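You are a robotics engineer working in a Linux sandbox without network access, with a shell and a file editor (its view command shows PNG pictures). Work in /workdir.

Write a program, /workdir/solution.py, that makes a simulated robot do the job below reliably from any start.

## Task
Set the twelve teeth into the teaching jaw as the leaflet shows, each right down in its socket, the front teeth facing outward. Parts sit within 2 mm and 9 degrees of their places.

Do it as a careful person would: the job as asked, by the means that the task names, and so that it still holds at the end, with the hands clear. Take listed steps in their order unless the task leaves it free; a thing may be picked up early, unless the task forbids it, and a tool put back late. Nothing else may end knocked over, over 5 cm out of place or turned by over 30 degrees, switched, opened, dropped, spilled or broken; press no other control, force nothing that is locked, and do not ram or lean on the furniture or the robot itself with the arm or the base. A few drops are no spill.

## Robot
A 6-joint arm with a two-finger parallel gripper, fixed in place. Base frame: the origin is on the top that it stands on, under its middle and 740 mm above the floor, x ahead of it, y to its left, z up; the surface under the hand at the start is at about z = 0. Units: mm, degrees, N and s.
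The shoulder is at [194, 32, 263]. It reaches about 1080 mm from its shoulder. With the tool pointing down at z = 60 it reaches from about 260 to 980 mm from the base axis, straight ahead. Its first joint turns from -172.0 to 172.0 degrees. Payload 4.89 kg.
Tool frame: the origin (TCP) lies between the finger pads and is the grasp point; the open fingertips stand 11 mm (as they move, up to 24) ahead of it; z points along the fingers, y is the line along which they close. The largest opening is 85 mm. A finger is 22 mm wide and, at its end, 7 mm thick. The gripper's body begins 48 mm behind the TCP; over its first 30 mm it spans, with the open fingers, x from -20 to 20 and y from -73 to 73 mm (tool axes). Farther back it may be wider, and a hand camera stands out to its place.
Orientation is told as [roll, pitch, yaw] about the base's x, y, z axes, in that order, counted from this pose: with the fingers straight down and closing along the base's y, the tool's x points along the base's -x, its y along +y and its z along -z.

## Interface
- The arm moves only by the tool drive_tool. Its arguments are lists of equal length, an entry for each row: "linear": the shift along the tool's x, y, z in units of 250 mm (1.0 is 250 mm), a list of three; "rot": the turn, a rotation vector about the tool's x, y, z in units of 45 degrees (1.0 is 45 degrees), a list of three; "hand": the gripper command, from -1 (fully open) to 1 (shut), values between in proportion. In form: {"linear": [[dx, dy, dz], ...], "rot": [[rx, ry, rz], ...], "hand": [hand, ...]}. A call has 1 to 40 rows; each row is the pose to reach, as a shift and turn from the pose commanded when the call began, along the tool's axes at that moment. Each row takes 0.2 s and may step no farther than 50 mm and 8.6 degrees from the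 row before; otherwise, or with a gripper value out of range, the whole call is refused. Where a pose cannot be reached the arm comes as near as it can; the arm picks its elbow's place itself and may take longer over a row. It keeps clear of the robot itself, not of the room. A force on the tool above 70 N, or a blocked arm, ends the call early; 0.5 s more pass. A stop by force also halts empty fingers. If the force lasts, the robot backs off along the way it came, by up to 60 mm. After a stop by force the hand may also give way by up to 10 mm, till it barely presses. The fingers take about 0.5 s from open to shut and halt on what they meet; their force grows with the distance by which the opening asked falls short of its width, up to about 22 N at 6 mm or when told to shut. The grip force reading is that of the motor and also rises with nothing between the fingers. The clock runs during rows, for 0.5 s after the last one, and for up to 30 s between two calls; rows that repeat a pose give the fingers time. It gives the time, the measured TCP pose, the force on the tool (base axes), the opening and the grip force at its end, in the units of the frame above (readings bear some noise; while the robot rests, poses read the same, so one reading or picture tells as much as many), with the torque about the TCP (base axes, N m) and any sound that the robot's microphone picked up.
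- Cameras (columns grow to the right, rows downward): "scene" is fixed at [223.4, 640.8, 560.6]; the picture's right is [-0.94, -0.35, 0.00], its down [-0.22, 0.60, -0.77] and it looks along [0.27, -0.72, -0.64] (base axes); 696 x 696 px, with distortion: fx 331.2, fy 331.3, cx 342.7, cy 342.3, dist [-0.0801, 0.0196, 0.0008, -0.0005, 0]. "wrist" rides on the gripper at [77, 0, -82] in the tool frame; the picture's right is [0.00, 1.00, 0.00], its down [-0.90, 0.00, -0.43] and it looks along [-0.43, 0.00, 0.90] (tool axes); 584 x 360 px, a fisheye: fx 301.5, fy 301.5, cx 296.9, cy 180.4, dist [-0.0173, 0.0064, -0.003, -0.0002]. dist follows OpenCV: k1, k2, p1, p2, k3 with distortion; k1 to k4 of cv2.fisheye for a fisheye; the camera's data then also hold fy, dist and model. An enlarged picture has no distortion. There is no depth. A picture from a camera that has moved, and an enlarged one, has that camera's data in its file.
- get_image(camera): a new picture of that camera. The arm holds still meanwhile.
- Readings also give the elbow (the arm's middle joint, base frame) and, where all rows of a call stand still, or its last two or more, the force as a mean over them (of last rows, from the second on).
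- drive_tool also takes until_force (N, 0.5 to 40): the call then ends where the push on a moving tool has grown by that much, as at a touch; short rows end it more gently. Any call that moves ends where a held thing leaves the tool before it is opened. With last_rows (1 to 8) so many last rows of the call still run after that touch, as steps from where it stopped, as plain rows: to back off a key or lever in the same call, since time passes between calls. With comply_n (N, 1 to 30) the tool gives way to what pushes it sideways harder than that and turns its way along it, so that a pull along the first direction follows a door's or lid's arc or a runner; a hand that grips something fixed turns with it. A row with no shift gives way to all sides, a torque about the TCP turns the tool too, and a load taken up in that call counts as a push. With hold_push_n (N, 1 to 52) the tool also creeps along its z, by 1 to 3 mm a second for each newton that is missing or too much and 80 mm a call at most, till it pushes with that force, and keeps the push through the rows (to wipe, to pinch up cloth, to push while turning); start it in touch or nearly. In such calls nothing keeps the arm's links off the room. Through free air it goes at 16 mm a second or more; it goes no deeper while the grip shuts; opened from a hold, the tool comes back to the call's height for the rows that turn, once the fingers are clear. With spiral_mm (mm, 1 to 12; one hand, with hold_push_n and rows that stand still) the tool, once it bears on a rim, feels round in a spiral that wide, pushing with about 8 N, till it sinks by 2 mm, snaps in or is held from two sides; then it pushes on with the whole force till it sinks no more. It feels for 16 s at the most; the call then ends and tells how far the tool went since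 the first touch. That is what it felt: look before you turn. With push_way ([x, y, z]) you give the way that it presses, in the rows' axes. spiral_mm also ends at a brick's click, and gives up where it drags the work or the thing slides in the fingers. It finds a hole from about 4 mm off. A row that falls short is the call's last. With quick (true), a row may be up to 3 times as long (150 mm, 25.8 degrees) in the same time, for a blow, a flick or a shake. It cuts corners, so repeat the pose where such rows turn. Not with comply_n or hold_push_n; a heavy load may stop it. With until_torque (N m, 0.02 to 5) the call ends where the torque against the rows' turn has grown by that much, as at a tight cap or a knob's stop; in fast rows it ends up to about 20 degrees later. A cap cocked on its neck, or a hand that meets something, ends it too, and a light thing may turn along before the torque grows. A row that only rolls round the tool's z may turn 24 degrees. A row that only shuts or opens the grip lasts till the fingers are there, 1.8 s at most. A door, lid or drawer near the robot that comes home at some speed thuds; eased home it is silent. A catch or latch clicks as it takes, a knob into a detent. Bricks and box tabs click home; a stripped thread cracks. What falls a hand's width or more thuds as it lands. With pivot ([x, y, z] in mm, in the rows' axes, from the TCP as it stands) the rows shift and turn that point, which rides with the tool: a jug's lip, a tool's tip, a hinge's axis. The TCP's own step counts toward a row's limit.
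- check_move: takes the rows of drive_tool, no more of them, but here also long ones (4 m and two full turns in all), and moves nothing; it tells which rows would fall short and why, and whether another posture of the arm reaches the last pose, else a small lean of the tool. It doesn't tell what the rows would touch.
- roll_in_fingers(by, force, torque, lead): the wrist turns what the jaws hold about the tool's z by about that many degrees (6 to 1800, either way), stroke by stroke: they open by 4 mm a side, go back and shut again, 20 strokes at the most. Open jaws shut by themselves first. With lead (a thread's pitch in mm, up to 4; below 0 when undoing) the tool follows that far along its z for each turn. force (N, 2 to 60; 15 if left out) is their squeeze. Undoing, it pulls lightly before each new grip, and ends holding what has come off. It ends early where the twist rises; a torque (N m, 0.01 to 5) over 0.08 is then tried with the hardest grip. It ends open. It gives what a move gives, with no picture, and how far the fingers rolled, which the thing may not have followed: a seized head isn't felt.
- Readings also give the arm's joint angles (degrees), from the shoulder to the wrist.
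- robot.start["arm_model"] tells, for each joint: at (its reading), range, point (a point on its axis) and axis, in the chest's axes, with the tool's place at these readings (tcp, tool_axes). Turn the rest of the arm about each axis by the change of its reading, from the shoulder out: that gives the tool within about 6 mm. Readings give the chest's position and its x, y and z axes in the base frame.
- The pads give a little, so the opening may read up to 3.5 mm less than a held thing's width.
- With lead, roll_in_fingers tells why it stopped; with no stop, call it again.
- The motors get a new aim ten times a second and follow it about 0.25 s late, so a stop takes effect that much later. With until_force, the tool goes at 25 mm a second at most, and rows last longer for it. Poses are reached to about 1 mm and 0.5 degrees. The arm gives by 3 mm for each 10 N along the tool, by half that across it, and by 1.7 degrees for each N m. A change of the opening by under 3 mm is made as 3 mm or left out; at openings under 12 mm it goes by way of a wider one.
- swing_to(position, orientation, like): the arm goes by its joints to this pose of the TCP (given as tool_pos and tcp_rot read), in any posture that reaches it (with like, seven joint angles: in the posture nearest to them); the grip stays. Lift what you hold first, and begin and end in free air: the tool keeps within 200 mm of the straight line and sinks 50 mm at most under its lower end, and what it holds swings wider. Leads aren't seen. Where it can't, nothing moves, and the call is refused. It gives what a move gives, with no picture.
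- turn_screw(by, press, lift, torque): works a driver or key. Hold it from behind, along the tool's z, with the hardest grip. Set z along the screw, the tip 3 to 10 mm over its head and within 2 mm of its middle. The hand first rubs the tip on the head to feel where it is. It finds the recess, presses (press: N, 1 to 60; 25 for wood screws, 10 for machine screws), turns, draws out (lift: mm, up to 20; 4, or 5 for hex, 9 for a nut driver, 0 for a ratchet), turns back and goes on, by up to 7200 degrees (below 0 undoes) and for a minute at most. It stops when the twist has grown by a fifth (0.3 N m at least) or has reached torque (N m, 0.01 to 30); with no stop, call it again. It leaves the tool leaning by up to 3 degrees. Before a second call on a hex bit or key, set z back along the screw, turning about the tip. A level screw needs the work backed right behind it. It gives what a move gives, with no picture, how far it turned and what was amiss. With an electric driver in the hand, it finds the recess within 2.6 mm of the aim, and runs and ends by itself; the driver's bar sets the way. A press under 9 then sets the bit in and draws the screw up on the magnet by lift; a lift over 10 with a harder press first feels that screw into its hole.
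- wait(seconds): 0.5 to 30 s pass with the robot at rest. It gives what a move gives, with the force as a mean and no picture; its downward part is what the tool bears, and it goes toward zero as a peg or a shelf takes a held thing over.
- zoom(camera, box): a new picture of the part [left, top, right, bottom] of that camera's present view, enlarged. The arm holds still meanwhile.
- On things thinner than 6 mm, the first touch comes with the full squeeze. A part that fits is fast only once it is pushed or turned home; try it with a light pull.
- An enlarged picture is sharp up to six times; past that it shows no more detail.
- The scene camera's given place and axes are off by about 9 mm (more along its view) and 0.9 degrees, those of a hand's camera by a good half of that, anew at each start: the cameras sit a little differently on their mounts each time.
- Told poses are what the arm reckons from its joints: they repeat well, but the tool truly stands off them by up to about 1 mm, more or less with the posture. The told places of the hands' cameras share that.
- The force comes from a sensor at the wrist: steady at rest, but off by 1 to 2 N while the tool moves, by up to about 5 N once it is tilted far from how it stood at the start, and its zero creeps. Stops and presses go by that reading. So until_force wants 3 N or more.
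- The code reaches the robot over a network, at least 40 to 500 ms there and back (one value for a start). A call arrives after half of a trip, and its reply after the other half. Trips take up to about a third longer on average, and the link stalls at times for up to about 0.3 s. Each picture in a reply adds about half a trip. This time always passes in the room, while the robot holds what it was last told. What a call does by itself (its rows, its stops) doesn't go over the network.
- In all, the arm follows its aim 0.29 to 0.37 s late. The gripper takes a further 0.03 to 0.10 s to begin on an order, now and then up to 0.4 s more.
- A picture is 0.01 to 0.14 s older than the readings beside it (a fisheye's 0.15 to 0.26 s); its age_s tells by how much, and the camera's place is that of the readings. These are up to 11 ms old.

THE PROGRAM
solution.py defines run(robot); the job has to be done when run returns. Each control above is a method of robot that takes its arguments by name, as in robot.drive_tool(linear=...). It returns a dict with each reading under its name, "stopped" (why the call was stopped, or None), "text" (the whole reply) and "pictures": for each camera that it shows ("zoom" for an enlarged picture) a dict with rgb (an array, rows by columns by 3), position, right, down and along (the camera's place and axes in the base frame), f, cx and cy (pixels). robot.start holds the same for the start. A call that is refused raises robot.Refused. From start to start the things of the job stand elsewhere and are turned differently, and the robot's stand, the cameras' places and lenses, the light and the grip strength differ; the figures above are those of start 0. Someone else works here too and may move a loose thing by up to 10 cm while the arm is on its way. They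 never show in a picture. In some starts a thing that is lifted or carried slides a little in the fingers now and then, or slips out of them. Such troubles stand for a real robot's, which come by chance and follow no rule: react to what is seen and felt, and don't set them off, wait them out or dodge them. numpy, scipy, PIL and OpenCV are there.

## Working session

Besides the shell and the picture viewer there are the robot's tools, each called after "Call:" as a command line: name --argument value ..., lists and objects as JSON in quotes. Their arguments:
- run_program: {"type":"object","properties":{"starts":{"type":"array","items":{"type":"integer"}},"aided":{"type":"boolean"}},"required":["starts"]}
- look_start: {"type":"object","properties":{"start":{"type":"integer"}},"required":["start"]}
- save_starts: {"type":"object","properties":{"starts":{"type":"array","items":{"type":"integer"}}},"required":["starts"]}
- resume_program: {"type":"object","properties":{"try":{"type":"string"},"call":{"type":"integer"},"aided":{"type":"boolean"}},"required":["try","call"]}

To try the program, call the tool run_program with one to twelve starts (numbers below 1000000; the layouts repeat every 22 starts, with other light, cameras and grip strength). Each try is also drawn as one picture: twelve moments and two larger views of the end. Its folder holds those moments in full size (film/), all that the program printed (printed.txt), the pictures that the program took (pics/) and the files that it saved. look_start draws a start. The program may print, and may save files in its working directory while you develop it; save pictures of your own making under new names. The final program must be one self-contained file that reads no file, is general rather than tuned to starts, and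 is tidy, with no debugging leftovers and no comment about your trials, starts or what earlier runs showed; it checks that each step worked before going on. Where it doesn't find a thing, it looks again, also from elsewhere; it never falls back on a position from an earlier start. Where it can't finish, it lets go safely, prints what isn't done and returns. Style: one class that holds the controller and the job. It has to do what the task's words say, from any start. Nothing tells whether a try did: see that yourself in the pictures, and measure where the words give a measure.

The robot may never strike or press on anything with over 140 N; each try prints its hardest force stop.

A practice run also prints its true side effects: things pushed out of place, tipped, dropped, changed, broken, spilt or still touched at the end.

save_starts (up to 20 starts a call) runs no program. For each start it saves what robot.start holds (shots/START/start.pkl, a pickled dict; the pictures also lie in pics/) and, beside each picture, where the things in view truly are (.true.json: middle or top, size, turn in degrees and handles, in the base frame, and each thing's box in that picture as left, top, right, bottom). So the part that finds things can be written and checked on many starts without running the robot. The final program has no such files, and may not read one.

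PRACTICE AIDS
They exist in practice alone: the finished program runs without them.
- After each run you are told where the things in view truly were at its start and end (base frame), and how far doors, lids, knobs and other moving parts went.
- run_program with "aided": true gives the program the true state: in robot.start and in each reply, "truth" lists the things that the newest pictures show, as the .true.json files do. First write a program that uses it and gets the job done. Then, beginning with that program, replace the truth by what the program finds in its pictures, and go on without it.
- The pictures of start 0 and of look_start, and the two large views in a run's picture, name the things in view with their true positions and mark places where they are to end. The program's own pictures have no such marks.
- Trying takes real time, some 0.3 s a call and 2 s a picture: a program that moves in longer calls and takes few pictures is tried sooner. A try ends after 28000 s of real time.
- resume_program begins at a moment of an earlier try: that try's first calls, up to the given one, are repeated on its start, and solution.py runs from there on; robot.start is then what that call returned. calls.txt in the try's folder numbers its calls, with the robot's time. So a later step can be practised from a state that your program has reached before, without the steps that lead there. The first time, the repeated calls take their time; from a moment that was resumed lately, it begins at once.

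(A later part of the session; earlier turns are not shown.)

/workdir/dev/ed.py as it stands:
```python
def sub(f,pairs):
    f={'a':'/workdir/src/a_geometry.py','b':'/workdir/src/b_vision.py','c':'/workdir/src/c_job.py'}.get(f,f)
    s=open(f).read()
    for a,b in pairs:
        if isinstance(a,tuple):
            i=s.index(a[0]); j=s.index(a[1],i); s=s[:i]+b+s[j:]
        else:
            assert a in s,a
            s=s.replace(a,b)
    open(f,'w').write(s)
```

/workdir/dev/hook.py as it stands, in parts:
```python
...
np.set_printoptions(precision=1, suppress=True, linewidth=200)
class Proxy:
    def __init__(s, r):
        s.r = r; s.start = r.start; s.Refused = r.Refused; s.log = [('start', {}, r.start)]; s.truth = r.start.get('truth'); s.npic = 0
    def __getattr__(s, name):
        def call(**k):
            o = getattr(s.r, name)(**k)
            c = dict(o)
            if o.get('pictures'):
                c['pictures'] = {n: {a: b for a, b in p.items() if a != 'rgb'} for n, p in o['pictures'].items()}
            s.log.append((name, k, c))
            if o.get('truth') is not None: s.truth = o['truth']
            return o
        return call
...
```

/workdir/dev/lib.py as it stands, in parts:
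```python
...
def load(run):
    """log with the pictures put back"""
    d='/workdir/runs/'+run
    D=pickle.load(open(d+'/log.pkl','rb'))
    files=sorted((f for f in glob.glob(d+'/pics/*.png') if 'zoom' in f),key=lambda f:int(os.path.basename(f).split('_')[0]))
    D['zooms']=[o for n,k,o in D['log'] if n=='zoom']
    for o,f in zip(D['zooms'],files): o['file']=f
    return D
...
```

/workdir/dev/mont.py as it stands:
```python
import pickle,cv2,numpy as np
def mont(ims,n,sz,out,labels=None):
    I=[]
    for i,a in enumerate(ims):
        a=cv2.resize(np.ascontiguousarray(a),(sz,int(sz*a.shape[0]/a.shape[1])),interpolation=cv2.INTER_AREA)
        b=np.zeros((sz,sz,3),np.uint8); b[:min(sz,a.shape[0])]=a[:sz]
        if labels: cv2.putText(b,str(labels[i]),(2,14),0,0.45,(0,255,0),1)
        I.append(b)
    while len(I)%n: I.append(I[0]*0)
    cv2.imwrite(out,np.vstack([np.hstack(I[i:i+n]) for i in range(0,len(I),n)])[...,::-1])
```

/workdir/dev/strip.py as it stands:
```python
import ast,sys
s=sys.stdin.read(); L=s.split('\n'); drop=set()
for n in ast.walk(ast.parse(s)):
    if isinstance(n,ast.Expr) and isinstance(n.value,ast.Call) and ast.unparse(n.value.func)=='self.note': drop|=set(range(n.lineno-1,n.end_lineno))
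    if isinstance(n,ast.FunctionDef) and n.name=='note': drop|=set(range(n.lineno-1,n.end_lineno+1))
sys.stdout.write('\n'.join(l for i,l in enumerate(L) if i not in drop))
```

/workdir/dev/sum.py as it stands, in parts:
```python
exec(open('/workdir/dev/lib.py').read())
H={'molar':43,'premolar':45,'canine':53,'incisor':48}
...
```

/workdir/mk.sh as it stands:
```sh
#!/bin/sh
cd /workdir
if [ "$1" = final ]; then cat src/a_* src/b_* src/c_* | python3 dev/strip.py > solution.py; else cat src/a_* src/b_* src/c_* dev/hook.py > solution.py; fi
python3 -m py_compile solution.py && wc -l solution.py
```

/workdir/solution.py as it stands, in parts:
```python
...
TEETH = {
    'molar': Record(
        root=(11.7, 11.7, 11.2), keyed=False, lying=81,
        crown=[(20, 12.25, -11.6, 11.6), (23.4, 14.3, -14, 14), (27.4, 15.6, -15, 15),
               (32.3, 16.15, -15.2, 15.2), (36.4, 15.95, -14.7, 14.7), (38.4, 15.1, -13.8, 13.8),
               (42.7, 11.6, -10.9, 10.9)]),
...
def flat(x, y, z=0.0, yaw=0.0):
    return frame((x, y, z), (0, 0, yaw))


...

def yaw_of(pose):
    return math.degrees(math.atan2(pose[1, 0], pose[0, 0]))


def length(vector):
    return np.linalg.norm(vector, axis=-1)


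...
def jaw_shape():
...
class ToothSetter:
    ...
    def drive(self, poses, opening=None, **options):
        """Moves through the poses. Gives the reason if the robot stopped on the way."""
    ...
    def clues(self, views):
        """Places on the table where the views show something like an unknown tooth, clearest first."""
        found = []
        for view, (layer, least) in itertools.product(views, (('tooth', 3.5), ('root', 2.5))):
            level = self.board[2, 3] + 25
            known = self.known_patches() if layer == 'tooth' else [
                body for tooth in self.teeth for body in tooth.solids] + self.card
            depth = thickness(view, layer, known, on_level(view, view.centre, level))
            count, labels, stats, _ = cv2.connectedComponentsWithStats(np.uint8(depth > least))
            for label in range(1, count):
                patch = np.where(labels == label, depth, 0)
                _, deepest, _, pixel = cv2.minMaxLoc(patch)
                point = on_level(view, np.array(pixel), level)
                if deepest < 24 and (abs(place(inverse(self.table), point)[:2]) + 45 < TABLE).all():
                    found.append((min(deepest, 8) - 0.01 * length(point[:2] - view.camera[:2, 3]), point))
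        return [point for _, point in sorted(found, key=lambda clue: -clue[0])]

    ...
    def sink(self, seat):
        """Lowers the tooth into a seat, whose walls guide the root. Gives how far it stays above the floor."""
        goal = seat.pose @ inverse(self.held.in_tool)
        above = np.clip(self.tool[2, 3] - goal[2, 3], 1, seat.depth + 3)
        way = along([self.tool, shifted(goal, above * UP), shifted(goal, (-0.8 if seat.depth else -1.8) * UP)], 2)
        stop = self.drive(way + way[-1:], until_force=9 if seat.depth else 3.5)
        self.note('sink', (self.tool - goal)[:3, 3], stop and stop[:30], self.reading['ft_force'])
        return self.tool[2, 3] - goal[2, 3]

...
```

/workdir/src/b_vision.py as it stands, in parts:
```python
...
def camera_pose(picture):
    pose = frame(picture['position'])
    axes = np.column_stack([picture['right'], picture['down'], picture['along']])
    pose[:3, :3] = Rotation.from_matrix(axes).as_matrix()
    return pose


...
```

```bash
cd /workdir && cut -c1-110 runs/031_start126/notes.txt | head -22; ./mk.sh final; awk 'length>120{print FNR": "length}' solution.py; python3 - <<'E'
import ast,re,collections
s=open('/workdir/solution.py').read(); T=ast.parse(s)
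words=collections.Counter(re.findall(r'\w+',s))
for n in ast.walk(T):
    if isinstance(n,ast.FunctionDef):
        if words[n.name]<2: print('unused def',n.name)
        st={x.id for x in ast.walk(n) if isinstance(x,ast.Name) and isinstance(x.ctx,ast.Store)}|{a.arg for a in n.args.args}
        ld={x.id for x in ast.walk(n) if isinstance(x,ast.Name) and isinstance(x.ctx,ast.Load)}
        if st-ld-{'_'}: print(n.name,st-ld-{'_'})
for n in T.body:
    if isinstance(n,ast.Assign):
        for x in ast.walk(n.targets[0]):
            if isinstance(x,ast.Name) and words[x.id]<2: print('unused const',x.id)
print('note' in s, re.findall(r'\n\n\n +def \w+',s))
E
```

```text
1 plan incisor 21.14 socket 17.10 30.10 0.11
6 hover incisor 0.90 0.06 0.33 78.00
8 grip 17.20 17.10 (0.37 0.44) (0.20 0.40 1.00)
11 slid 0.81 (0.55 0.12)
11 held 0.77 0.77 81.00 (-0.15 -0.23 -0.14) (0.08 0.16 -0.07)
11 jaw 0.08 98.00 (0.36 -0.07 0.00) 0.28
15 jaw 0.91 122.00 (-0.23 -0.43 0.00) -0.08
15 jaw 0.92 110.00 (0.09 0.01 0.00) -0.07
17 slid 0.79 (0.16 0.94)
17 held 0.80 0.80 82.00 (-0.01 0.13 -0.01) (-0.18 -0.11 0.13)
17 jaw 0.92 98.00 (0.57 -0.11 0.00) 0.03
19 slid 0.82 (0.57 0.37)
19 held 0.76 0.76 78.00 (-0.22 0.27 -0.17) (-0.00 -0.06 -0.01)
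20 sink (-0.43 0.39 0.11) None (0.40 -0.10 2.90)
27 jaw 0.75 127.00 (0.05 -0.03 0.00) 0.04
27 check 0.90 (0.91 0.89) (0.15 -0.37 0.42) (-0.09 -0.14 0.12)
27 plan incisor 22.16 socket 17.10 30.10 0.05
31 hover incisor 0.91 0.04 0.27 78.00
33 grip 17.20 17.10 (0.60 0.28) (0.50 0.10 1.00)
37 slid 0.83 (0.35 0.54)
37 held 0.82 0.82 82.00 (0.05 0.28 0.04) (-0.13 -0.11 0.11)
37 jaw 0.90 69.00 (-0.21 0.22 0.00) -0.03
1774 solution.py
unused def yaw_of
unused def __init__
clues {'stats'}
sink {'stop'}
False []
```

```bash
cd /workdir && python3 - <<'E'
exec(open('dev/ed.py').read())
Y='''def yaw_of(pose):
    return math.degrees(math.atan2(pose[1, 0], pose[0, 0]))


'''
sub('a',[(Y,'')])
open('dev/lib.py','a').write(Y); sub('/workdir/dev/hook.py',[("class Proxy:",Y+"class Proxy:")])
sub('c',[("count, labels, stats, _ = cv2.connectedComponentsWithStats(","count, labels = cv2.connectedComponents("),
("        stop = self.drive(way + way[-1:], until_force=9","        self.drive(way + way[-1:], until_force=9"),
("stop and stop[:30], ","str(self.reading['stopped'])[:30], ")])
E
./mk.sh final; mkdir -p keep; cp solution.py keep/final_v1.py
cat > dev/judge.py <<'E'
"""checks the true end poses printed by a run against the sockets"""
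import re,sys,glob
exec(open('/workdir/dev/lib.py').read())
Z={'molar':52,'premolar':52.4,'canine':57,'incisor':54}
def judge(line):
    T=[(n.strip(),np.array(eval(c)),float(y)) for n,c,y in re.findall(r'([a-z ]+) middle (\[.*?\]), turned (-?[\d.]+)',line)]
    j=[t for t in T if 'jaw' in t[0]][0]; J=flat(*j[1][:2],50,j[2])@flat(0,4.6); E=[]
    for s in jaw_shape().sockets:
        P=J@s.pose; c=np.append(P[:2,3],Z[s.kind]); t=min((t for t in T if t[0]=='model '+s.kind),key=lambda t:length(t[1]-c))
        E.append((length(t[1]-c),abs((t[2]-yaw_of(P)+90)%(360 if TEETH[s.kind].keyed else 180)-90)))
    return np.max(E,0)
if __name__=='__main__':
    for l in sys.stdin:
        if 'middle' in l: print(judge(l))
E
grep -l "truly" -r runs/028_start126 | head; cat runs/028_start126/printed.txt | head -3 | cut -c1-200
```

```text
1770 solution.py
cpu 37 seated 12
```

Call:
run_program --starts '[200,201,202,203,204,205,206,207,208,209,210]' --aided false

```text
start 200: the program ran to its end; ended at 1911 s after 657 calls; force stops 0; side effects: none; picture: runs/032_start200/film.png
truly, at the start (base frame, mm): teaching jaw middle [577.0, -263.0, 43.0], turned 165.0 degrees; model incisor middle [834.0, -385.0, 6.0], turned 44.0 degrees; model incisor middle [647.0, -102.0, 36.0], turned -1.0 degrees; model incisor middle [937.0, -137.0, 24.0], turned 113.0 degrees; model incisor middle [737.0, -83.0, 36.0], turned -3.0 degrees; model canine middle [242.0, -315.0, 27.0], turned 93.0 degrees; model canine middle [659.0, -63.0, 27.0], turned 90.0 degrees; model premolar middle [275.0, -370.0, 22.0], turned -166.0 degrees; model premolar middle [850.0, -97.0, 34.0], turned 130.0 degrees; model premolar middle [213.0, -265.0, 22.0], turned 53.0 degrees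; model premolar middle [378.0, -307.0, 34.0], turned 32.0 degrees; model molar middle [801.0, -50.0, 22.0], turned 159.0 degrees; model molar middle [334.0, -110.0, 22.0], turned 90.0 degrees; tooth board middle [570.0, -208.0, 14.0], turned -173.0 degrees; leaflet middle [606.0, -499.0, 133.0], turned -173.0 degrees
truly, at the end (base frame, mm): teaching jaw middle [577.0, -263.0, 43.0], turned 165.0 degrees; model incisor middle [617.0, -216.0, 54.0], turned 122.0 degrees; model incisor middle [603.0, -203.0, 54.0], turned 152.0 degrees; model incisor middle [584.0, -198.0, 54.0], turned 179.0 degrees; model incisor middle [566.0, -203.0, 54.0], turned -152.0 degrees; model canine middle [549.0, -215.0, 57.0], turned -136.0 degrees; model canine middle [625.0, -236.0, 57.0], turned 106.0 degrees; model premolar middle [519.0, -252.0, 52.0], turned 56.0 degrees; model premolar middle [633.0, -282.0, 52.0], turned -86.0 degrees; model premolar middle [630.0, -259.0, 52.0], turned 99.0 degrees; model premolar middle [533.0, -233.0, 52.0], turned -129.0 degrees; model molar middle [634.0, -311.0, 52.0], turned 91.0 degrees; model molar middle [503.0, -276.0, 52.0], turned 59.0 degrees; tooth board middle [570.0, -208.0, 14.0], turned -173.0 degrees; leaflet middle [606.0, -500.0, 133.0], turned -173.0 degrees
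Trouble: a molar is not where it was.
Trouble: the molar does not go in.
Trouble: the arm stopped on its way: stopped in row 12: the held thing left the tool; the commanded pose is now the measured one.
Trouble: the arm stopped on its way: stopped in row 9: the held thing left the tool; the commanded pose is now the measured one.

start 201: the program ran to its end; ended at 1319 s after 520 calls; force stops 0; side effects: none; picture: runs/032_start201/film.png
truly, at the start (base frame, mm): teaching jaw middle [204.0, -466.0, 43.0], turned -72.0 degrees; model incisor middle [168.0, -269.0, 36.0], turned -84.0 degrees; model incisor middle [401.0, -366.0, 24.0], turned 34.0 degrees; model incisor middle [352.0, -233.0, 36.0], turned 172.0 degrees; model incisor middle [337.0, -279.0, 36.0], turned 0.0 degrees; model canine middle [407.0, -705.0, 9.0], turned -72.0 degrees; model canine middle [322.0, -834.0, 27.0], turned -44.0 degrees; model premolar middle [371.0, -419.0, 34.0], turned -177.0 degrees; model premolar middle [172.0, -231.0, 34.0], turned -80.0 degrees; model premolar middle [404.0, -539.0, 22.0], turned -133.0 degrees; model premolar middle [138.0, -665.0, 8.0], turned -106.0 degrees; model molar middle [169.0, -88.0, 13.0], turned 34.0 degrees; model molar middle [395.0, -767.0, 22.0], turned 0.0 degrees; tooth board middle [263.0, -459.0, 14.0], turned -89.0 degrees; leaflet middle [544.0, -543.0, 133.0], turned -91.0 degrees
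truly, at the end (base frame, mm): teaching jaw middle [204.0, -466.0, 43.0], turned -72.0 degrees; model incisor middle [160.0, -508.0, 54.0], turned -29.0 degrees; model incisor middle [140.0, -477.0, 54.0], turned -86.0 degrees; model incisor middle [146.0, -495.0, 54.0], turned -59.0 degrees; model incisor middle [144.0, -458.0, 54.0], turned -115.0 degrees; model canine middle [155.0, -440.0, 57.0], turned -132.0 degrees; model canine middle [180.0, -516.0, 57.0], turned -14.0 degrees; model premolar middle [226.0, -520.0, 52.0], turned 179.0 degrees; model premolar middle [203.0, -519.0, 52.0], turned 174.0 degrees; model premolar middle [189.0, -408.0, 52.0], turned 38.0 degrees; model premolar middle [171.0, -423.0, 52.0], turned 42.0 degrees; model molar middle [213.0, -391.0, 52.0], turned 34.0 degrees; model molar middle [255.0, -520.0, 52.0], turned 2.0 degrees; tooth board middle [263.0, -459.0, 14.0], turned -89.0 degrees; leaflet middle [544.0, -543.0, 133.0], turned -91.0 degrees
Trouble: there is no free way for the arm.

start 202: the program ran to its end; ended at 1684 s after 557 calls; force stops 0; side effects: none; picture: runs/032_start202/film.png
truly, at the start (base frame, mm): teaching jaw middle [576.0, -146.0, 43.0], turned -166.0 degrees; model incisor middle [451.0, 32.0, 24.0], turned -118.0 degrees; model incisor middle [471.0, -10.0, 36.0], turned 82.0 degrees; model incisor middle [852.0, 54.0, 24.0], turned 4.0 degrees; model incisor middle [666.0, 95.0, 6.0], turned -22.0 degrees; model canine middle [209.0, -237.0, 27.0], turned 27.0 degrees; model canine middle [536.0, 36.0, 39.0], turned 67.0 degrees; model premolar middle [641.0, 12.0, 34.0], turned 59.0 degrees; model premolar middle [907.0, -81.0, 22.0], turned -122.0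 degrees; model premolar middle [558.0, -23.0, 34.0], turned 178.0 degrees; model premolar middle [188.0, -201.0, 22.0], turned 88.0 degrees; model molar middle [812.0, -108.0, 34.0], turned 84.0 degrees; model molar middle [265.0, -306.0, 13.0], turned 23.0 degrees
truly, at the end (base frame, mm): teaching jaw middle [576.0, -146.0, 43.0], turned -166.0 degrees; model incisor middle [551.0, -86.0, 54.0], turned -151.0 degrees; model incisor middle [570.0, -82.0, 54.0], turned -179.0 degrees; model incisor middle [536.0, -99.0, 54.0], turned -122.0 degrees; model incisor middle [588.0, -86.0, 54.0], turned 152.0 degrees; model canine middle [605.0, -99.0, 57.0], turned 136.0 degrees; model canine middle [528.0, -119.0, 57.0], turned -107.0 degrees; model premolar middle [523.0, -142.0, 52.0], turned -100.0 degrees; model premolar middle [521.0, -164.0, 52.0], turned -95.0 degrees; model premolar middle [634.0, -136.0, 52.0], turned 124.0 degrees; model premolar middle [621.0, -117.0, 52.0], turned 128.0 degrees; model molar middle [519.0, -194.0, 52.0], turned -92.0 degrees; model molar middle [650.0, -161.0, 52.0], turned 120.0 degrees; leaflet middle [565.0, -366.0, 133.0], turned -166.0 degrees; tooth board middle [537.0, -77.0, 14.0], turned -166.0 degrees
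Trouble: the arm stopped on its way: it fell short.
Trouble: the fingers touched something on their way to a canine.
Trouble: the fingers touched something on their way to a canine.

start 203: the program ran to its end; ended at 1600 s after 550 calls; force stops 0; side effects: none; picture: runs/032_start203/film.png
truly, at the start (base frame, mm): teaching jaw middle [348.0, -449.0, 43.0], turned -80.0 degrees; model incisor middle [180.0, -315.0, 6.0], turned 157.0 degrees; model incisor middle [308.0, -57.0, 9.0], turned -51.0 degrees; model incisor middle [419.0, -300.0, 36.0], turned 78.0 degrees; model incisor middle [392.0, -93.0, 24.0], turned -108.0 degrees; model canine middle [491.0, -721.0, 39.0], turned 20.0 degrees; model canine middle [242.0, -565.0, 27.0], turned -58.0 degrees; model premolar middle [487.0, -790.0, 22.0], turned 23.0 degrees; model premolar middle [340.0, -120.0, 34.0], turned -140.0 degrees; model premolar middle [521.0, -654.0, 22.0], turned -45.0 degrees; model premolar middle [485.0, -478.0, 22.0], turned -48.0 degrees; model molar middle [449.0, -222.0, 22.0], turned -10.0 degrees; model molar middle [466.0, -625.0, 34.0], turned -53.0 degrees; leaflet middle [632.0, -363.0, 133.0], turned -80.0 degrees
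truly, at the end (base frame, mm): teaching jaw middle [348.0, -449.0, 43.0], turned -80.0 degrees; model incisor middle [299.0, -484.0, 54.0], turned -37.0 degrees; model incisor middle [290.0, -431.0, 54.0], turned -123.0 degrees; model incisor middle [284.0, -450.0, 54.0], turned -93.0 degrees; model incisor middle [287.0, -469.0, 54.0], turned -65.0 degrees; model canine middle [318.0, -495.0, 57.0], turned -21.0 degrees; model canine middle [304.0, -416.0, 57.0], turned -139.0 degrees; model premolar middle [343.0, -390.0, 52.0], turned -151.0 degrees; model premolar middle [323.0, -402.0, 52.0], turned -147.0 degrees; model premolar middle [340.0, -501.0, 52.0], turned -14.0 degrees; model premolar middle [363.0, -506.0, 52.0], turned 171.0 degrees; model molar middle [392.0, -510.0, 52.0], turned -6.0 degrees; model molar middle [369.0, -377.0, 52.0], turned 26.0 degrees; tooth board middle [351.0, -448.0, 14.0], turned -80.0 degrees; leaflet middle [632.0, -363.0, 133.0], turned -80.0 degrees

start 204: the program ran to its end; ended at 1512 s after 588 calls; force stops 0; side effects: none; picture: runs/032_start204/film.png
truly, at the start (base frame, mm): teaching jaw middle [146.0, -569.0, 43.0], turned 2.0 degrees; model incisor middle [140.0, -361.0, 36.0], turned -156.0 degrees; model incisor middle [365.0, -543.0, 24.0], turned 7.0 degrees; model incisor middle [412.0, -255.0, 6.0], turned 121.0 degrees; model incisor middle [120.0, -323.0, 36.0], turned 162.0 degrees; model canine middle [378.0, -833.0, 39.0], turned -41.0 degrees; model canine middle [358.0, -495.0, 18.0], turned -178.0 degrees; model premolar middle [388.0, -354.0, 22.0], turned -13.0 degrees; model premolar middle [244.0, -222.0, 8.0], turned 28.0 degrees; model premolar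 middle [159.0, -712.0, 34.0], turned 71.0 degrees; model premolar middle [347.0, -745.0, 34.0], turned 71.0 degrees; model molar middle [374.0, -228.0, 14.0], turned -178.0 degrees; model molar middle [462.0, -653.0, 14.0], turned 66.0 degrees
truly, at the end (base frame, mm): teaching jaw middle [146.0, -570.0, 43.0], turned 2.0 degrees; model incisor middle [174.0, -623.0, 54.0], turned 44.0 degrees; model incisor middle [158.0, -633.0, 54.0], turned 15.0 degrees; model incisor middle [121.0, -625.0, 54.0], turned -42.0 degrees; model incisor middle [138.0, -634.0, 54.0], turned -11.0 degrees; model canine middle [187.0, -606.0, 57.0], turned 60.0 degrees; model canine middle [107.0, -609.0, 57.0], turned -55.0 degrees; model premolar middle [204.0, -564.0, 52.0], turned 72.0 degrees; model premolar middle [96.0, -589.0, 52.0], turned -65.0 degrees; model premolar middle [87.0, -567.0, 52.0], turned 111.0 degrees; model premolar middle [197.0, -585.0, 52.0], turned 68.0 degrees; model molar middle [78.0, -539.0, 52.0], turned -72.0 degrees; model molar middle [212.0, -535.0, 52.0], turned 75.0 degrees; tooth board middle [247.0, -568.0, 14.0], turned -85.0 degrees; leaflet middle [536.0, -412.0, 133.0], turned -83.0 degrees
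Trouble: there is no free way for the arm.

start 205: the program ran to its end; ended at 1208 s after 455 calls; force stops 0; side effects: none; picture: runs/032_start205/film.png
truly, at the start (base frame, mm): teaching jaw middle [522.0, -238.0, 43.0], turned -18.0 degrees; model incisor middle [599.0, -389.0, 36.0], turned 177.0 degrees; model incisor middle [690.0, -162.0, 24.0], turned -128.0 degrees; model incisor middle [829.0, -242.0, 36.0], turned -152.0 degrees; model incisor middle [708.0, -243.0, 36.0], turned -86.0 degrees; model canine middle [156.0, -351.0, 27.0], turned 124.0 degrees; model canine middle [216.0, -390.0, 39.0], turned 124.0 degrees; model premolar middle [421.0, -420.0, 34.0], turned 42.0 degrees; model premolar middle [626.0, -468.0, 10.0], turned 93.0 degrees; model premolar middle [313.0, -189.0, 22.0], turned -42.0 degrees; model premolar middle [470.0, -393.0, 34.0], turned 29.0 degrees; model molar middle [876.0, -342.0, 13.0], turned 92.0 degrees; model molar middle [359.0, -423.0, 34.0], turned -168.0 degrees; leaflet middle [503.0, -578.0, 133.0], turned 178.0 degrees
truly, at the end (base frame, mm): teaching jaw middle [522.0, -238.0, 43.0], turned -18.0 degrees; model incisor middle [492.0, -296.0, 54.0], turned -31.0 degrees; model incisor middle [530.0, -298.0, 54.0], turned 25.0 degrees; model incisor middle [511.0, -302.0, 54.0], turned -4.0 degrees; model incisor middle [480.0, -282.0, 54.0], turned -62.0 degrees; model canine middle [473.0, -262.0, 57.0], turned -76.0 degrees; model canine middle [548.0, -286.0, 57.0], turned 40.0 degrees; model premolar middle [564.0, -271.0, 52.0], turned 48.0 degrees; model premolar middle [469.0, -239.0, 52.0], turned -85.0 degrees; model premolar middle [468.0, -216.0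, 52.0], turned 91.0 degrees; model premolar middle [579.0, -253.0, 52.0], turned -128.0 degrees; model molar middle [468.0, -186.0, 52.0], turned 87.0 degrees; model molar middle [596.0, -229.0, 52.0], turned 54.0 degrees; tooth board middle [519.0, -324.0, 14.0], turned 177.0 degrees; leaflet middle [503.0, -578.0, 133.0], turned 178.0 degrees

start 206: the program ran to its end; ended at 1151 s after 444 calls; force stops 0; side effects: none; picture: runs/032_start206/film.png
truly, at the start (base frame, mm): teaching jaw middle [493.0, 95.0, 43.0], turned -19.0 degrees; model incisor middle [199.0, 107.0, 36.0], turned 97.0 degrees; model incisor middle [602.0, 265.0, 24.0], turned 56.0 degrees; model incisor middle [236.0, 310.0, 36.0], turned 36.0 degrees; model incisor middle [329.0, 52.0, 24.0], turned -98.0 degrees; model canine middle [749.0, 220.0, 27.0], turned -123.0 degrees; model canine middle [885.0, 161.0, 27.0], turned 22.0 degrees; model premolar middle [657.0, 258.0, 8.0], turned -24.0 degrees; model premolar middle [317.0, 288.0, 34.0], turned -4.0 degrees; model premolar middle [704.0, 25.0, 34.0], turned -81.0 degrees; model premolar middle [767.0, -34.0, 22.0], turned -16.0 degrees; model molar middle [254.0, 104.0, 34.0], turned -99.0 degrees; model molar middle [858.0, 116.0, 22.0], turned 28.0 degrees; tooth board middle [508.0, 148.0, 14.0], turned -11.0 degrees; leaflet middle [498.0, 427.0, 133.0], turned -15.0 degrees
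truly, at the end (base frame, mm): teaching jaw middle [493.0, 95.0, 43.0], turned -19.0 degrees; model incisor middle [449.0, 52.0, 54.0], turned -62.0 degrees; model incisor middle [481.0, 31.0, 54.0], turned -6.0 degrees; model incisor middle [462.0, 38.0, 54.0], turned -32.0 degrees; model incisor middle [500.0, 34.0, 54.0], turned 24.0 degrees; model canine middle [443.0, 72.0, 57.0], turned -78.0 degrees; model canine middle [518.0, 45.0, 57.0], turned 39.0 degrees; model premolar middle [439.0, 95.0, 52.0], turned 95.0 degrees; model premolar middle [439.0, 119.0, 52.0], turned -90.0 degrees; model premolar middle [534.0, 62.0, 52.0], turned -133.0 degrees; model premolar middle [550.0, 80.0, 52.0], turned -129.0 degrees; model molar middle [567.0, 103.0, 52.0], turned -126.0 degrees; model molar middle [440.0, 148.0, 52.0], turned 87.0 degrees; tooth board middle [508.0, 148.0, 14.0], turned -11.0 degrees; leaflet middle [498.0, 427.0, 133.0], turned -15.0 degrees

start 207: the program ran to its end; ended at 1218 s after 463 calls; force stops 0; side effects: none; picture: runs/032_start207/film.png
truly, at the start (base frame, mm): teaching jaw middle [502.0, -206.0, 43.0], turned -43.0 degrees; model incisor middle [460.0, -39.0, 36.0], turned -112.0 degrees; model incisor middle [553.0, -25.0, 24.0], turned 145.0 degrees; model incisor middle [332.0, 124.0, 24.0], turned -130.0 degrees; model incisor middle [353.0, -230.0, 24.0], turned 53.0 degrees; model canine middle [540.0, -378.0, 39.0], turned -139.0 degrees; model canine middle [874.0, -300.0, 11.0], turned -134.0 degrees; model premolar middle [674.0, -250.0, 35.0], turned -102.0 degrees; model premolar middle [377.0, 20.0, 35.0], turned 97.0 degrees; model premolar middle [668.0, -470.0, 35.0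], turned 154.0 degrees; model premolar middle [809.0, -425.0, 23.0], turned -72.0 degrees; model molar middle [272.0, -97.0, 34.0], turned -116.0 degrees; model molar middle [735.0, -372.0, 34.0], turned -43.0 degrees; tooth board middle [504.0, -204.0, 14.0], turned -43.0 degrees; leaflet middle [647.0, 76.0, 133.0], turned -48.0 degrees
truly, at the end (base frame, mm): teaching jaw middle [502.0, -206.0, 43.0], turned -43.0 degrees; model incisor middle [484.0, -264.0, 54.0], turned 0.0 degrees; model incisor middle [466.0, -259.0, 54.0], turned -30.0 degrees; model incisor middle [451.0, -247.0, 54.0], turned -56.0 degrees; model incisor middle [446.0, -228.0, 54.0], turned -86.0 degrees; model canine middle [505.0, -261.0, 57.0], turned 15.0 degrees; model canine middle [448.0, -207.0, 57.0], turned -102.0 degrees; model premolar middle [454.0, -185.0, 53.0], turned 71.0 degrees; model premolar middle [463.0, -163.0, 53.0], turned 66.0 degrees; model premolar middle [548.0, -243.0, 53.0], turned 28.0 degrees; model premolar middle [527.0, -254.0, 53.0], turned -157.0 degrees; model molar middle [475.0, -136.0, 52.0], turned -117.0 degrees; model molar middle [574.0, -229.0, 52.0], turned -149.0 degrees; tooth board middle [504.0, -204.0, 14.0], turned -43.0 degrees; leaflet middle [647.0, 76.0, 133.0], turned -48.0 degrees
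Trouble: the fingers touched something on their way to a molar.

start 208: the program ran to its end; ended at 1143 s after 448 calls; force stops 0; side effects: none; picture: runs/032_start208/film.png
truly, at the start (base frame, mm): teaching jaw middle [555.0, -110.0, 43.0], turned 9.0 degrees; model incisor middle [365.0, -261.0, 24.0], turned 167.0 degrees; model incisor middle [606.0, 62.0, 24.0], turned 143.0 degrees; model incisor middle [316.0, -233.0, 36.0], turned 162.0 degrees; model incisor middle [315.0, -19.0, 24.0], turned 173.0 degrees; model canine middle [651.0, 43.0, 9.0], turned 6.0 degrees; model canine middle [782.0, -108.0, 39.0], turned 9.0 degrees; model premolar middle [823.0, -206.0, 8.0], turned 75.0 degrees; model premolar middle [249.0, -233.0, 34.0], turned -30.0 degrees; model premolar middle [660.0, 81.0, 23.0], turned 110.0 degrees; model premolar middle [822.0, 30.0, 34.0], turned 122.0 degrees; model molar middle [365.0, 22.0, 13.0], turned 37.0 degrees; model molar middle [910.0, 71.0, 22.0], turned 122.0 degrees; leaflet middle [632.0, 229.0, 133.0], turned 13.0 degrees; tooth board middle [554.0, -107.0, 14.0], turned 9.0 degrees
truly, at the end (base frame, mm): teaching jaw middle [555.0, -110.0, 43.0], turned 9.0 degrees; model incisor middle [537.0, -168.0, 54.0], turned -34.0 degrees; model incisor middle [589.0, -160.0, 54.0], turned 52.0 degrees; model incisor middle [555.0, -175.0, 54.0], turned -4.0 degrees; model incisor middle [574.0, -172.0, 54.0], turned 24.0 degrees; model canine middle [521.0, -154.0, 57.0], turned -49.0 degrees; model canine middle [600.0, -141.0, 57.0], turned 67.0 degrees; model premolar middle [496.0, -114.0, 52.0], turned -62.0 degrees; model premolar middle [607.0, -119.0, 52.0], turned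 75.0 degrees; model premolar middle [508.0, -135.0, 52.0], turned 122.0 degrees; model premolar middle [613.0, -97.0, 52.0], turned 79.0 degrees; model molar middle [484.0, -88.0, 52.0], turned -65.0 degrees; model molar middle [617.0, -68.0, 52.0], turned -97.0 degrees; tooth board middle [554.0, -107.0, 14.0], turned 9.0 degrees; leaflet middle [632.0, 229.0, 133.0], turned 13.0 degrees

start 209: the program ran to its end; ended at 1313 s after 494 calls; force stops 0; side effects: none; picture: runs/032_start209/film.png
truly, at the start (base frame, mm): teaching jaw middle [584.0, -9.0, 43.0], turned -72.0 degrees; model incisor middle [665.0, 236.0, 24.0], turned -15.0 degrees; model incisor middle [827.0, 32.0, 24.0], turned 64.0 degrees; model incisor middle [906.0, 200.0, 24.0], turned 122.0 degrees; model incisor middle [887.0, 80.0, 24.0], turned 129.0 degrees; model canine middle [359.0, 8.0, 39.0], turned -69.0 degrees; model canine middle [570.0, 227.0, 9.0], turned 11.0 degrees; model premolar middle [459.0, 111.0, 22.0], turned 38.0 degrees; model premolar middle [786.0, 260.0, 34.0], turned -116.0 degrees; model premolar middle [367.0, -230.0, 22.0], turned 156.0 degrees; model premolar middle [333.0, -28.0, 34.0], turned 13.0 degrees; model molar middle [772.0, 307.0, 22.0], turned -68.0 degrees; model molar middle [308.0, -204.0, 13.0], turned 94.0 degrees; tooth board middle [603.0, 46.0, 14.0], turned -149.0 degrees
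truly, at the end (base frame, mm): teaching jaw middle [584.0, -9.0, 43.0], turned -72.0 degrees; model incisor middle [540.0, -51.0, 54.0], turned -29.0 degrees; model incisor middle [520.0, -19.0, 54.0], turned -83.0 degrees; model incisor middle [526.0, -38.0, 54.0], turned -57.0 degrees; model incisor middle [524.0, 0.0, 54.0], turned -115.0 degrees; model canine middle [560.0, -58.0, 57.0], turned -12.0 degrees; model canine middle [535.0, 17.0, 57.0], turned -131.0 degrees; model premolar middle [552.0, 33.0, 52.0], turned -138.0 degrees; model premolar middle [570.0, 49.0, 52.0], turned 37.0 degrees; model premolar middle [606.0, -63.0, 52.0], turned -2.0 degrees; model premolar middle [583.0, -62.0, 52.0], turned 175.0 degrees; model molar middle [636.0, -63.0, 52.0], turned -178.0 degrees; model molar middle [594.0, 66.0, 52.0], turned -146.0 degrees; tooth board middle [603.0, 46.0, 14.0], turned -149.0 degrees; leaflet middle [753.0, -200.0, 133.0], turned -147.0 degrees
Trouble: the arm stopped on its way: stopped in row 7: the held thing left the tool; the commanded pose is now the measured one.

start 210: the program ran to its end; ended at 1577 s after 500 calls; force stops 0; side effects: none; picture: runs/032_start210/film.png
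truly, at the start (base frame, mm): teaching jaw middle [275.0, 541.0, 43.0], turned 85.0 degrees; model incisor middle [335.0, 221.0, 36.0], turned -174.0 degrees; model incisor middle [127.0, 284.0, 24.0], turned 86.0 degrees; model incisor middle [351.0, 256.0, 36.0], turned -18.0 degrees; model incisor middle [167.0, 399.0, 36.0], turned 60.0 degrees; model canine middle [163.0, 739.0, 13.0], turned 63.0 degrees; model canine middle [104.0, 591.0, 27.0], turned -171.0 degrees; model premolar middle [176.0, 843.0, 23.0], turned -11.0 degrees; model premolar middle [94.0, 231.0, 10.0], turned -89.0 degrees; model premolar middle [378.0, 838.0, 35.0], turned -106.0 degrees; model premolar middle [108.0, 681.0, 23.0], turned -3.0 degrees; model molar middle [377.0, 295.0, 22.0], turned -177.0 degrees; model molar middle [369.0, 779.0, 34.0], turned 169.0 degrees; tooth board middle [272.0, 542.0, 14.0], turned 85.0 degrees; leaflet middle [-39.0, 526.0, 133.0], turned 87.0 degrees
truly, at the end (base frame, mm): teaching jaw middle [275.0, 541.0, 43.0], turned 85.0 degrees; model incisor middle [337.0, 526.0, 54.0], turned 72.0 degrees; model incisor middle [327.0, 510.0, 54.0], turned 42.0 degrees; model incisor middle [339.0, 545.0, 54.0], turned 98.0 degrees; model incisor middle [331.0, 562.0, 54.0], turned 128.0 degrees; model canine middle [309.0, 498.0, 57.0], turned 28.0 degrees; model canine middle [316.0, 577.0, 57.0], turned 144.0 degrees; model premolar middle [276.0, 600.0, 53.0], turned -24.0 degrees; model premolar middle [288.0, 489.0, 53.0], turned 19.0 degrees; model premolar middle [265.0, 483.0, 53.0], turned -166.0 degrees; model premolar middle [297.0, 590.0, 53.0], turned -29.0 degrees; model molar middle [248.0, 612.0, 52.0], turned -21.0 degrees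; model molar middle [237.0, 477.0, 52.0], turned 11.0 degrees; tooth board middle [272.0, 542.0, 14.0], turned 85.0 degrees; leaflet middle [-39.0, 526.0, 133.0], turned 87.0 degrees
Trouble: the canine cannot be set anywhere with this grip.
```

```bash
cd /workdir; cat > dev/judge.py <<'E'
"""stdin: start jawx jawy jawyaw then x y z yaw for 4 incisors, 2 canines, 4 premolars, 2 molars. argv: run prefix"""
exec(open('/workdir/dev/lib.py').read())
Z={'molar':52,'premolar':52.4,'canine':57,'incisor':54}; K=['incisor']*4+['canine']*2+['premolar']*4+['molar']*2
for l in sys.stdin:
    v=np.array(l.split(),float); st=int(v[0]); J=flat(v[1],v[2],50,v[3])@flat(0,4.6); T=v[4:].reshape(12,4); E=[]
    for s in jaw_shape().sockets:
        P=J@s.pose; c=np.append(P[:2,3],Z[s.kind]); t=min((t for t,k in zip(T,K) if k==s.kind),key=lambda t:length(t[:3]-c))
        E.append((length(t[:3]-c),abs((t[3]-yaw_of(P)+90)%(360 if TEETH[s.kind].keyed else 180)-90)))
    order=[]
    for f in sorted(glob.glob('/workdir/runs/%s_start%d/pics/*zoom*.json'%(sys.argv[1],st)),key=lambda f:int(os.path.basename(f).split('_')[0])):
        p=json.load(open(f))
        if 'position' not in p: continue
        C=camera_pose(p); z=C[:3,:3]@(0,-.43,.9); x=C[:3,:3]@(0,-.9,-.43); tip=C[:3,3]-77*x+100*z
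        s=min(jaw_shape().sockets,key=lambda s:length((J@s.pose)[:2,3]-tip[:2]))
        if tip[2]<101 and length((J@s.pose)[:2,3]-tip[:2])<14 and (not order or order[-1] is not s): order.append(s)
    print(st,'worst %.1f mm %.0f deg'%tuple(np.max(E,0)),''.join(s.kind[0] for s in order))
E
python3 dev/judge.py 032 <<'E'
200 577 -263 165 617 -216 54 122 603 -203 54 152 584 -198 54 179 566 -203 54 -152 549 -215 57 -136 625 -236 57 106 519 -252 52 56 633 -282 52 -86 630 -259 52 99 533 -233 52 -129 634 -311 52 91 503 -276 52 59
201 204 -466 -72 160 -508 54 -29 140 -477 54 -86 146 -495 54 -59 144 -458 54 -115 155 -440 57 -132 180 -516 57 -14 226 -520 52 179 203 -519 52 174 189 -408 52 38 171 -423 52 42 213 -391 52 34 255 -520 52 2
202 576 -146 -166 551 -86 54 -151 570 -82 54 -179 536 -99 54 -122 588 -86 54 152 605 -99 57 136 528 -119 57 -107 523 -142 52 -100 521 -164 52 -95 634 -136 52 124 621 -117 52 128 519 -194 52 -92 650 -161 52 120
203 348 -449 -80 299 -484 54 -37 290 -431 54 -123 284 -450 54 -93 287 -469 54 -65 318 -495 57 -21 304 -416 57 -139 343 -390 52 -151 323 -402 52 -147 340 -501 52 -14 363 -506 52 171 392 -510 52 -6 369 -377 52 26
204 146 -570 2 174 -623 54 44 158 -633 54 15 121 -625 54 -42 138 -634 54 -11 187 -606 57 60 107 -609 57 -55 204 -564 52 72 96 -589 52 -65 87 -567 52 111 197 -585 52 68 78 -539 52 -72 212 -535 52 75
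205 522 -238 -18 492 -296 54 -31 530 -298 54 25 511 -302 54 -4 480 -282 54 -62 473 -262 57 -76 548 -286 57 40 564 -271 52 48 469 -239 52 -85 468 -216 52 91 579 -253 52 -128 468 -186 52 87 596 -229 52 54
206 493 95 -19 449 52 54 -62 481 31 54 -6 462 38 54 -32 500 34 54 24 443 72 57 -78 518 45 57 39 439 95 52 95 439 119 52 -90 534 62 52 -133 550 80 52 -129 567 103 52 -126 440 148 52 87
207 502 -206 -43 484 -264 54 0 466 -259 54 -30 451 -247 54 -56 446 -228 54 -86 505 -261 57 15 448 -207 57 -102 454 -185 53 71 463 -163 53 66 548 -243 53 28 527 -254 53 -157 475 -136 52 -117 574 -229 52 -149
208 555 -110 9 537 -168 54 -34 589 -160 54 52 555 -175 54 -4 574 -172 54 24 521 -154 57 -49 600 -141 57 67 496 -114 52 -62 607 -119 52 75 508 -135 52 122 613 -97 52 79 484 -88 52 -65 617 -68 52 -97
209 584 -9 -72 540 -51 54 -29 520 -19 54 -83 526 -38 54 -57 524 0 54 -115 560 -58 57 -12 535 17 57 -131 552 33 52 -138 570 49 52 37 606 -63 52 -2 583 -62 52 175 636 -63 52 -178 594 66 52 -146
210 275 541 85 337 526 54 72 327 510 54 42 339 545 54 98 331 562 54 128 309 498 57 28 316 577 57 144 276 600 53 -24 288 489 53 19 265 483 53 -166 297 590 53 -29 248 612 52 -21 237 477 52 11
E
./mk.sh
```

```text
200 worst 1.4 mm 1 deg mmppppcciiii
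201 worst 1.6 mm 2 deg mmppppcciiii
202 worst 1.3 mm 2 deg mmppppcciiii
203 worst 1.3 mm 2 deg mmppppcciiii
204 worst 1.1 mm 2 deg mmppppcciiii
205 worst 1.3 mm 2 deg mmppppcciiii
206 worst 1.4 mm 1 deg mmppppcciiii
207 worst 1.4 mm 0 deg mmppppcciiii
208 worst 1.1 mm 2 deg mmppppcciiii
209 worst 1.0 mm 2 deg mmppppcciiii
210 worst 1.1 mm 2 deg mmppppcciiii
1833 solution.py
```

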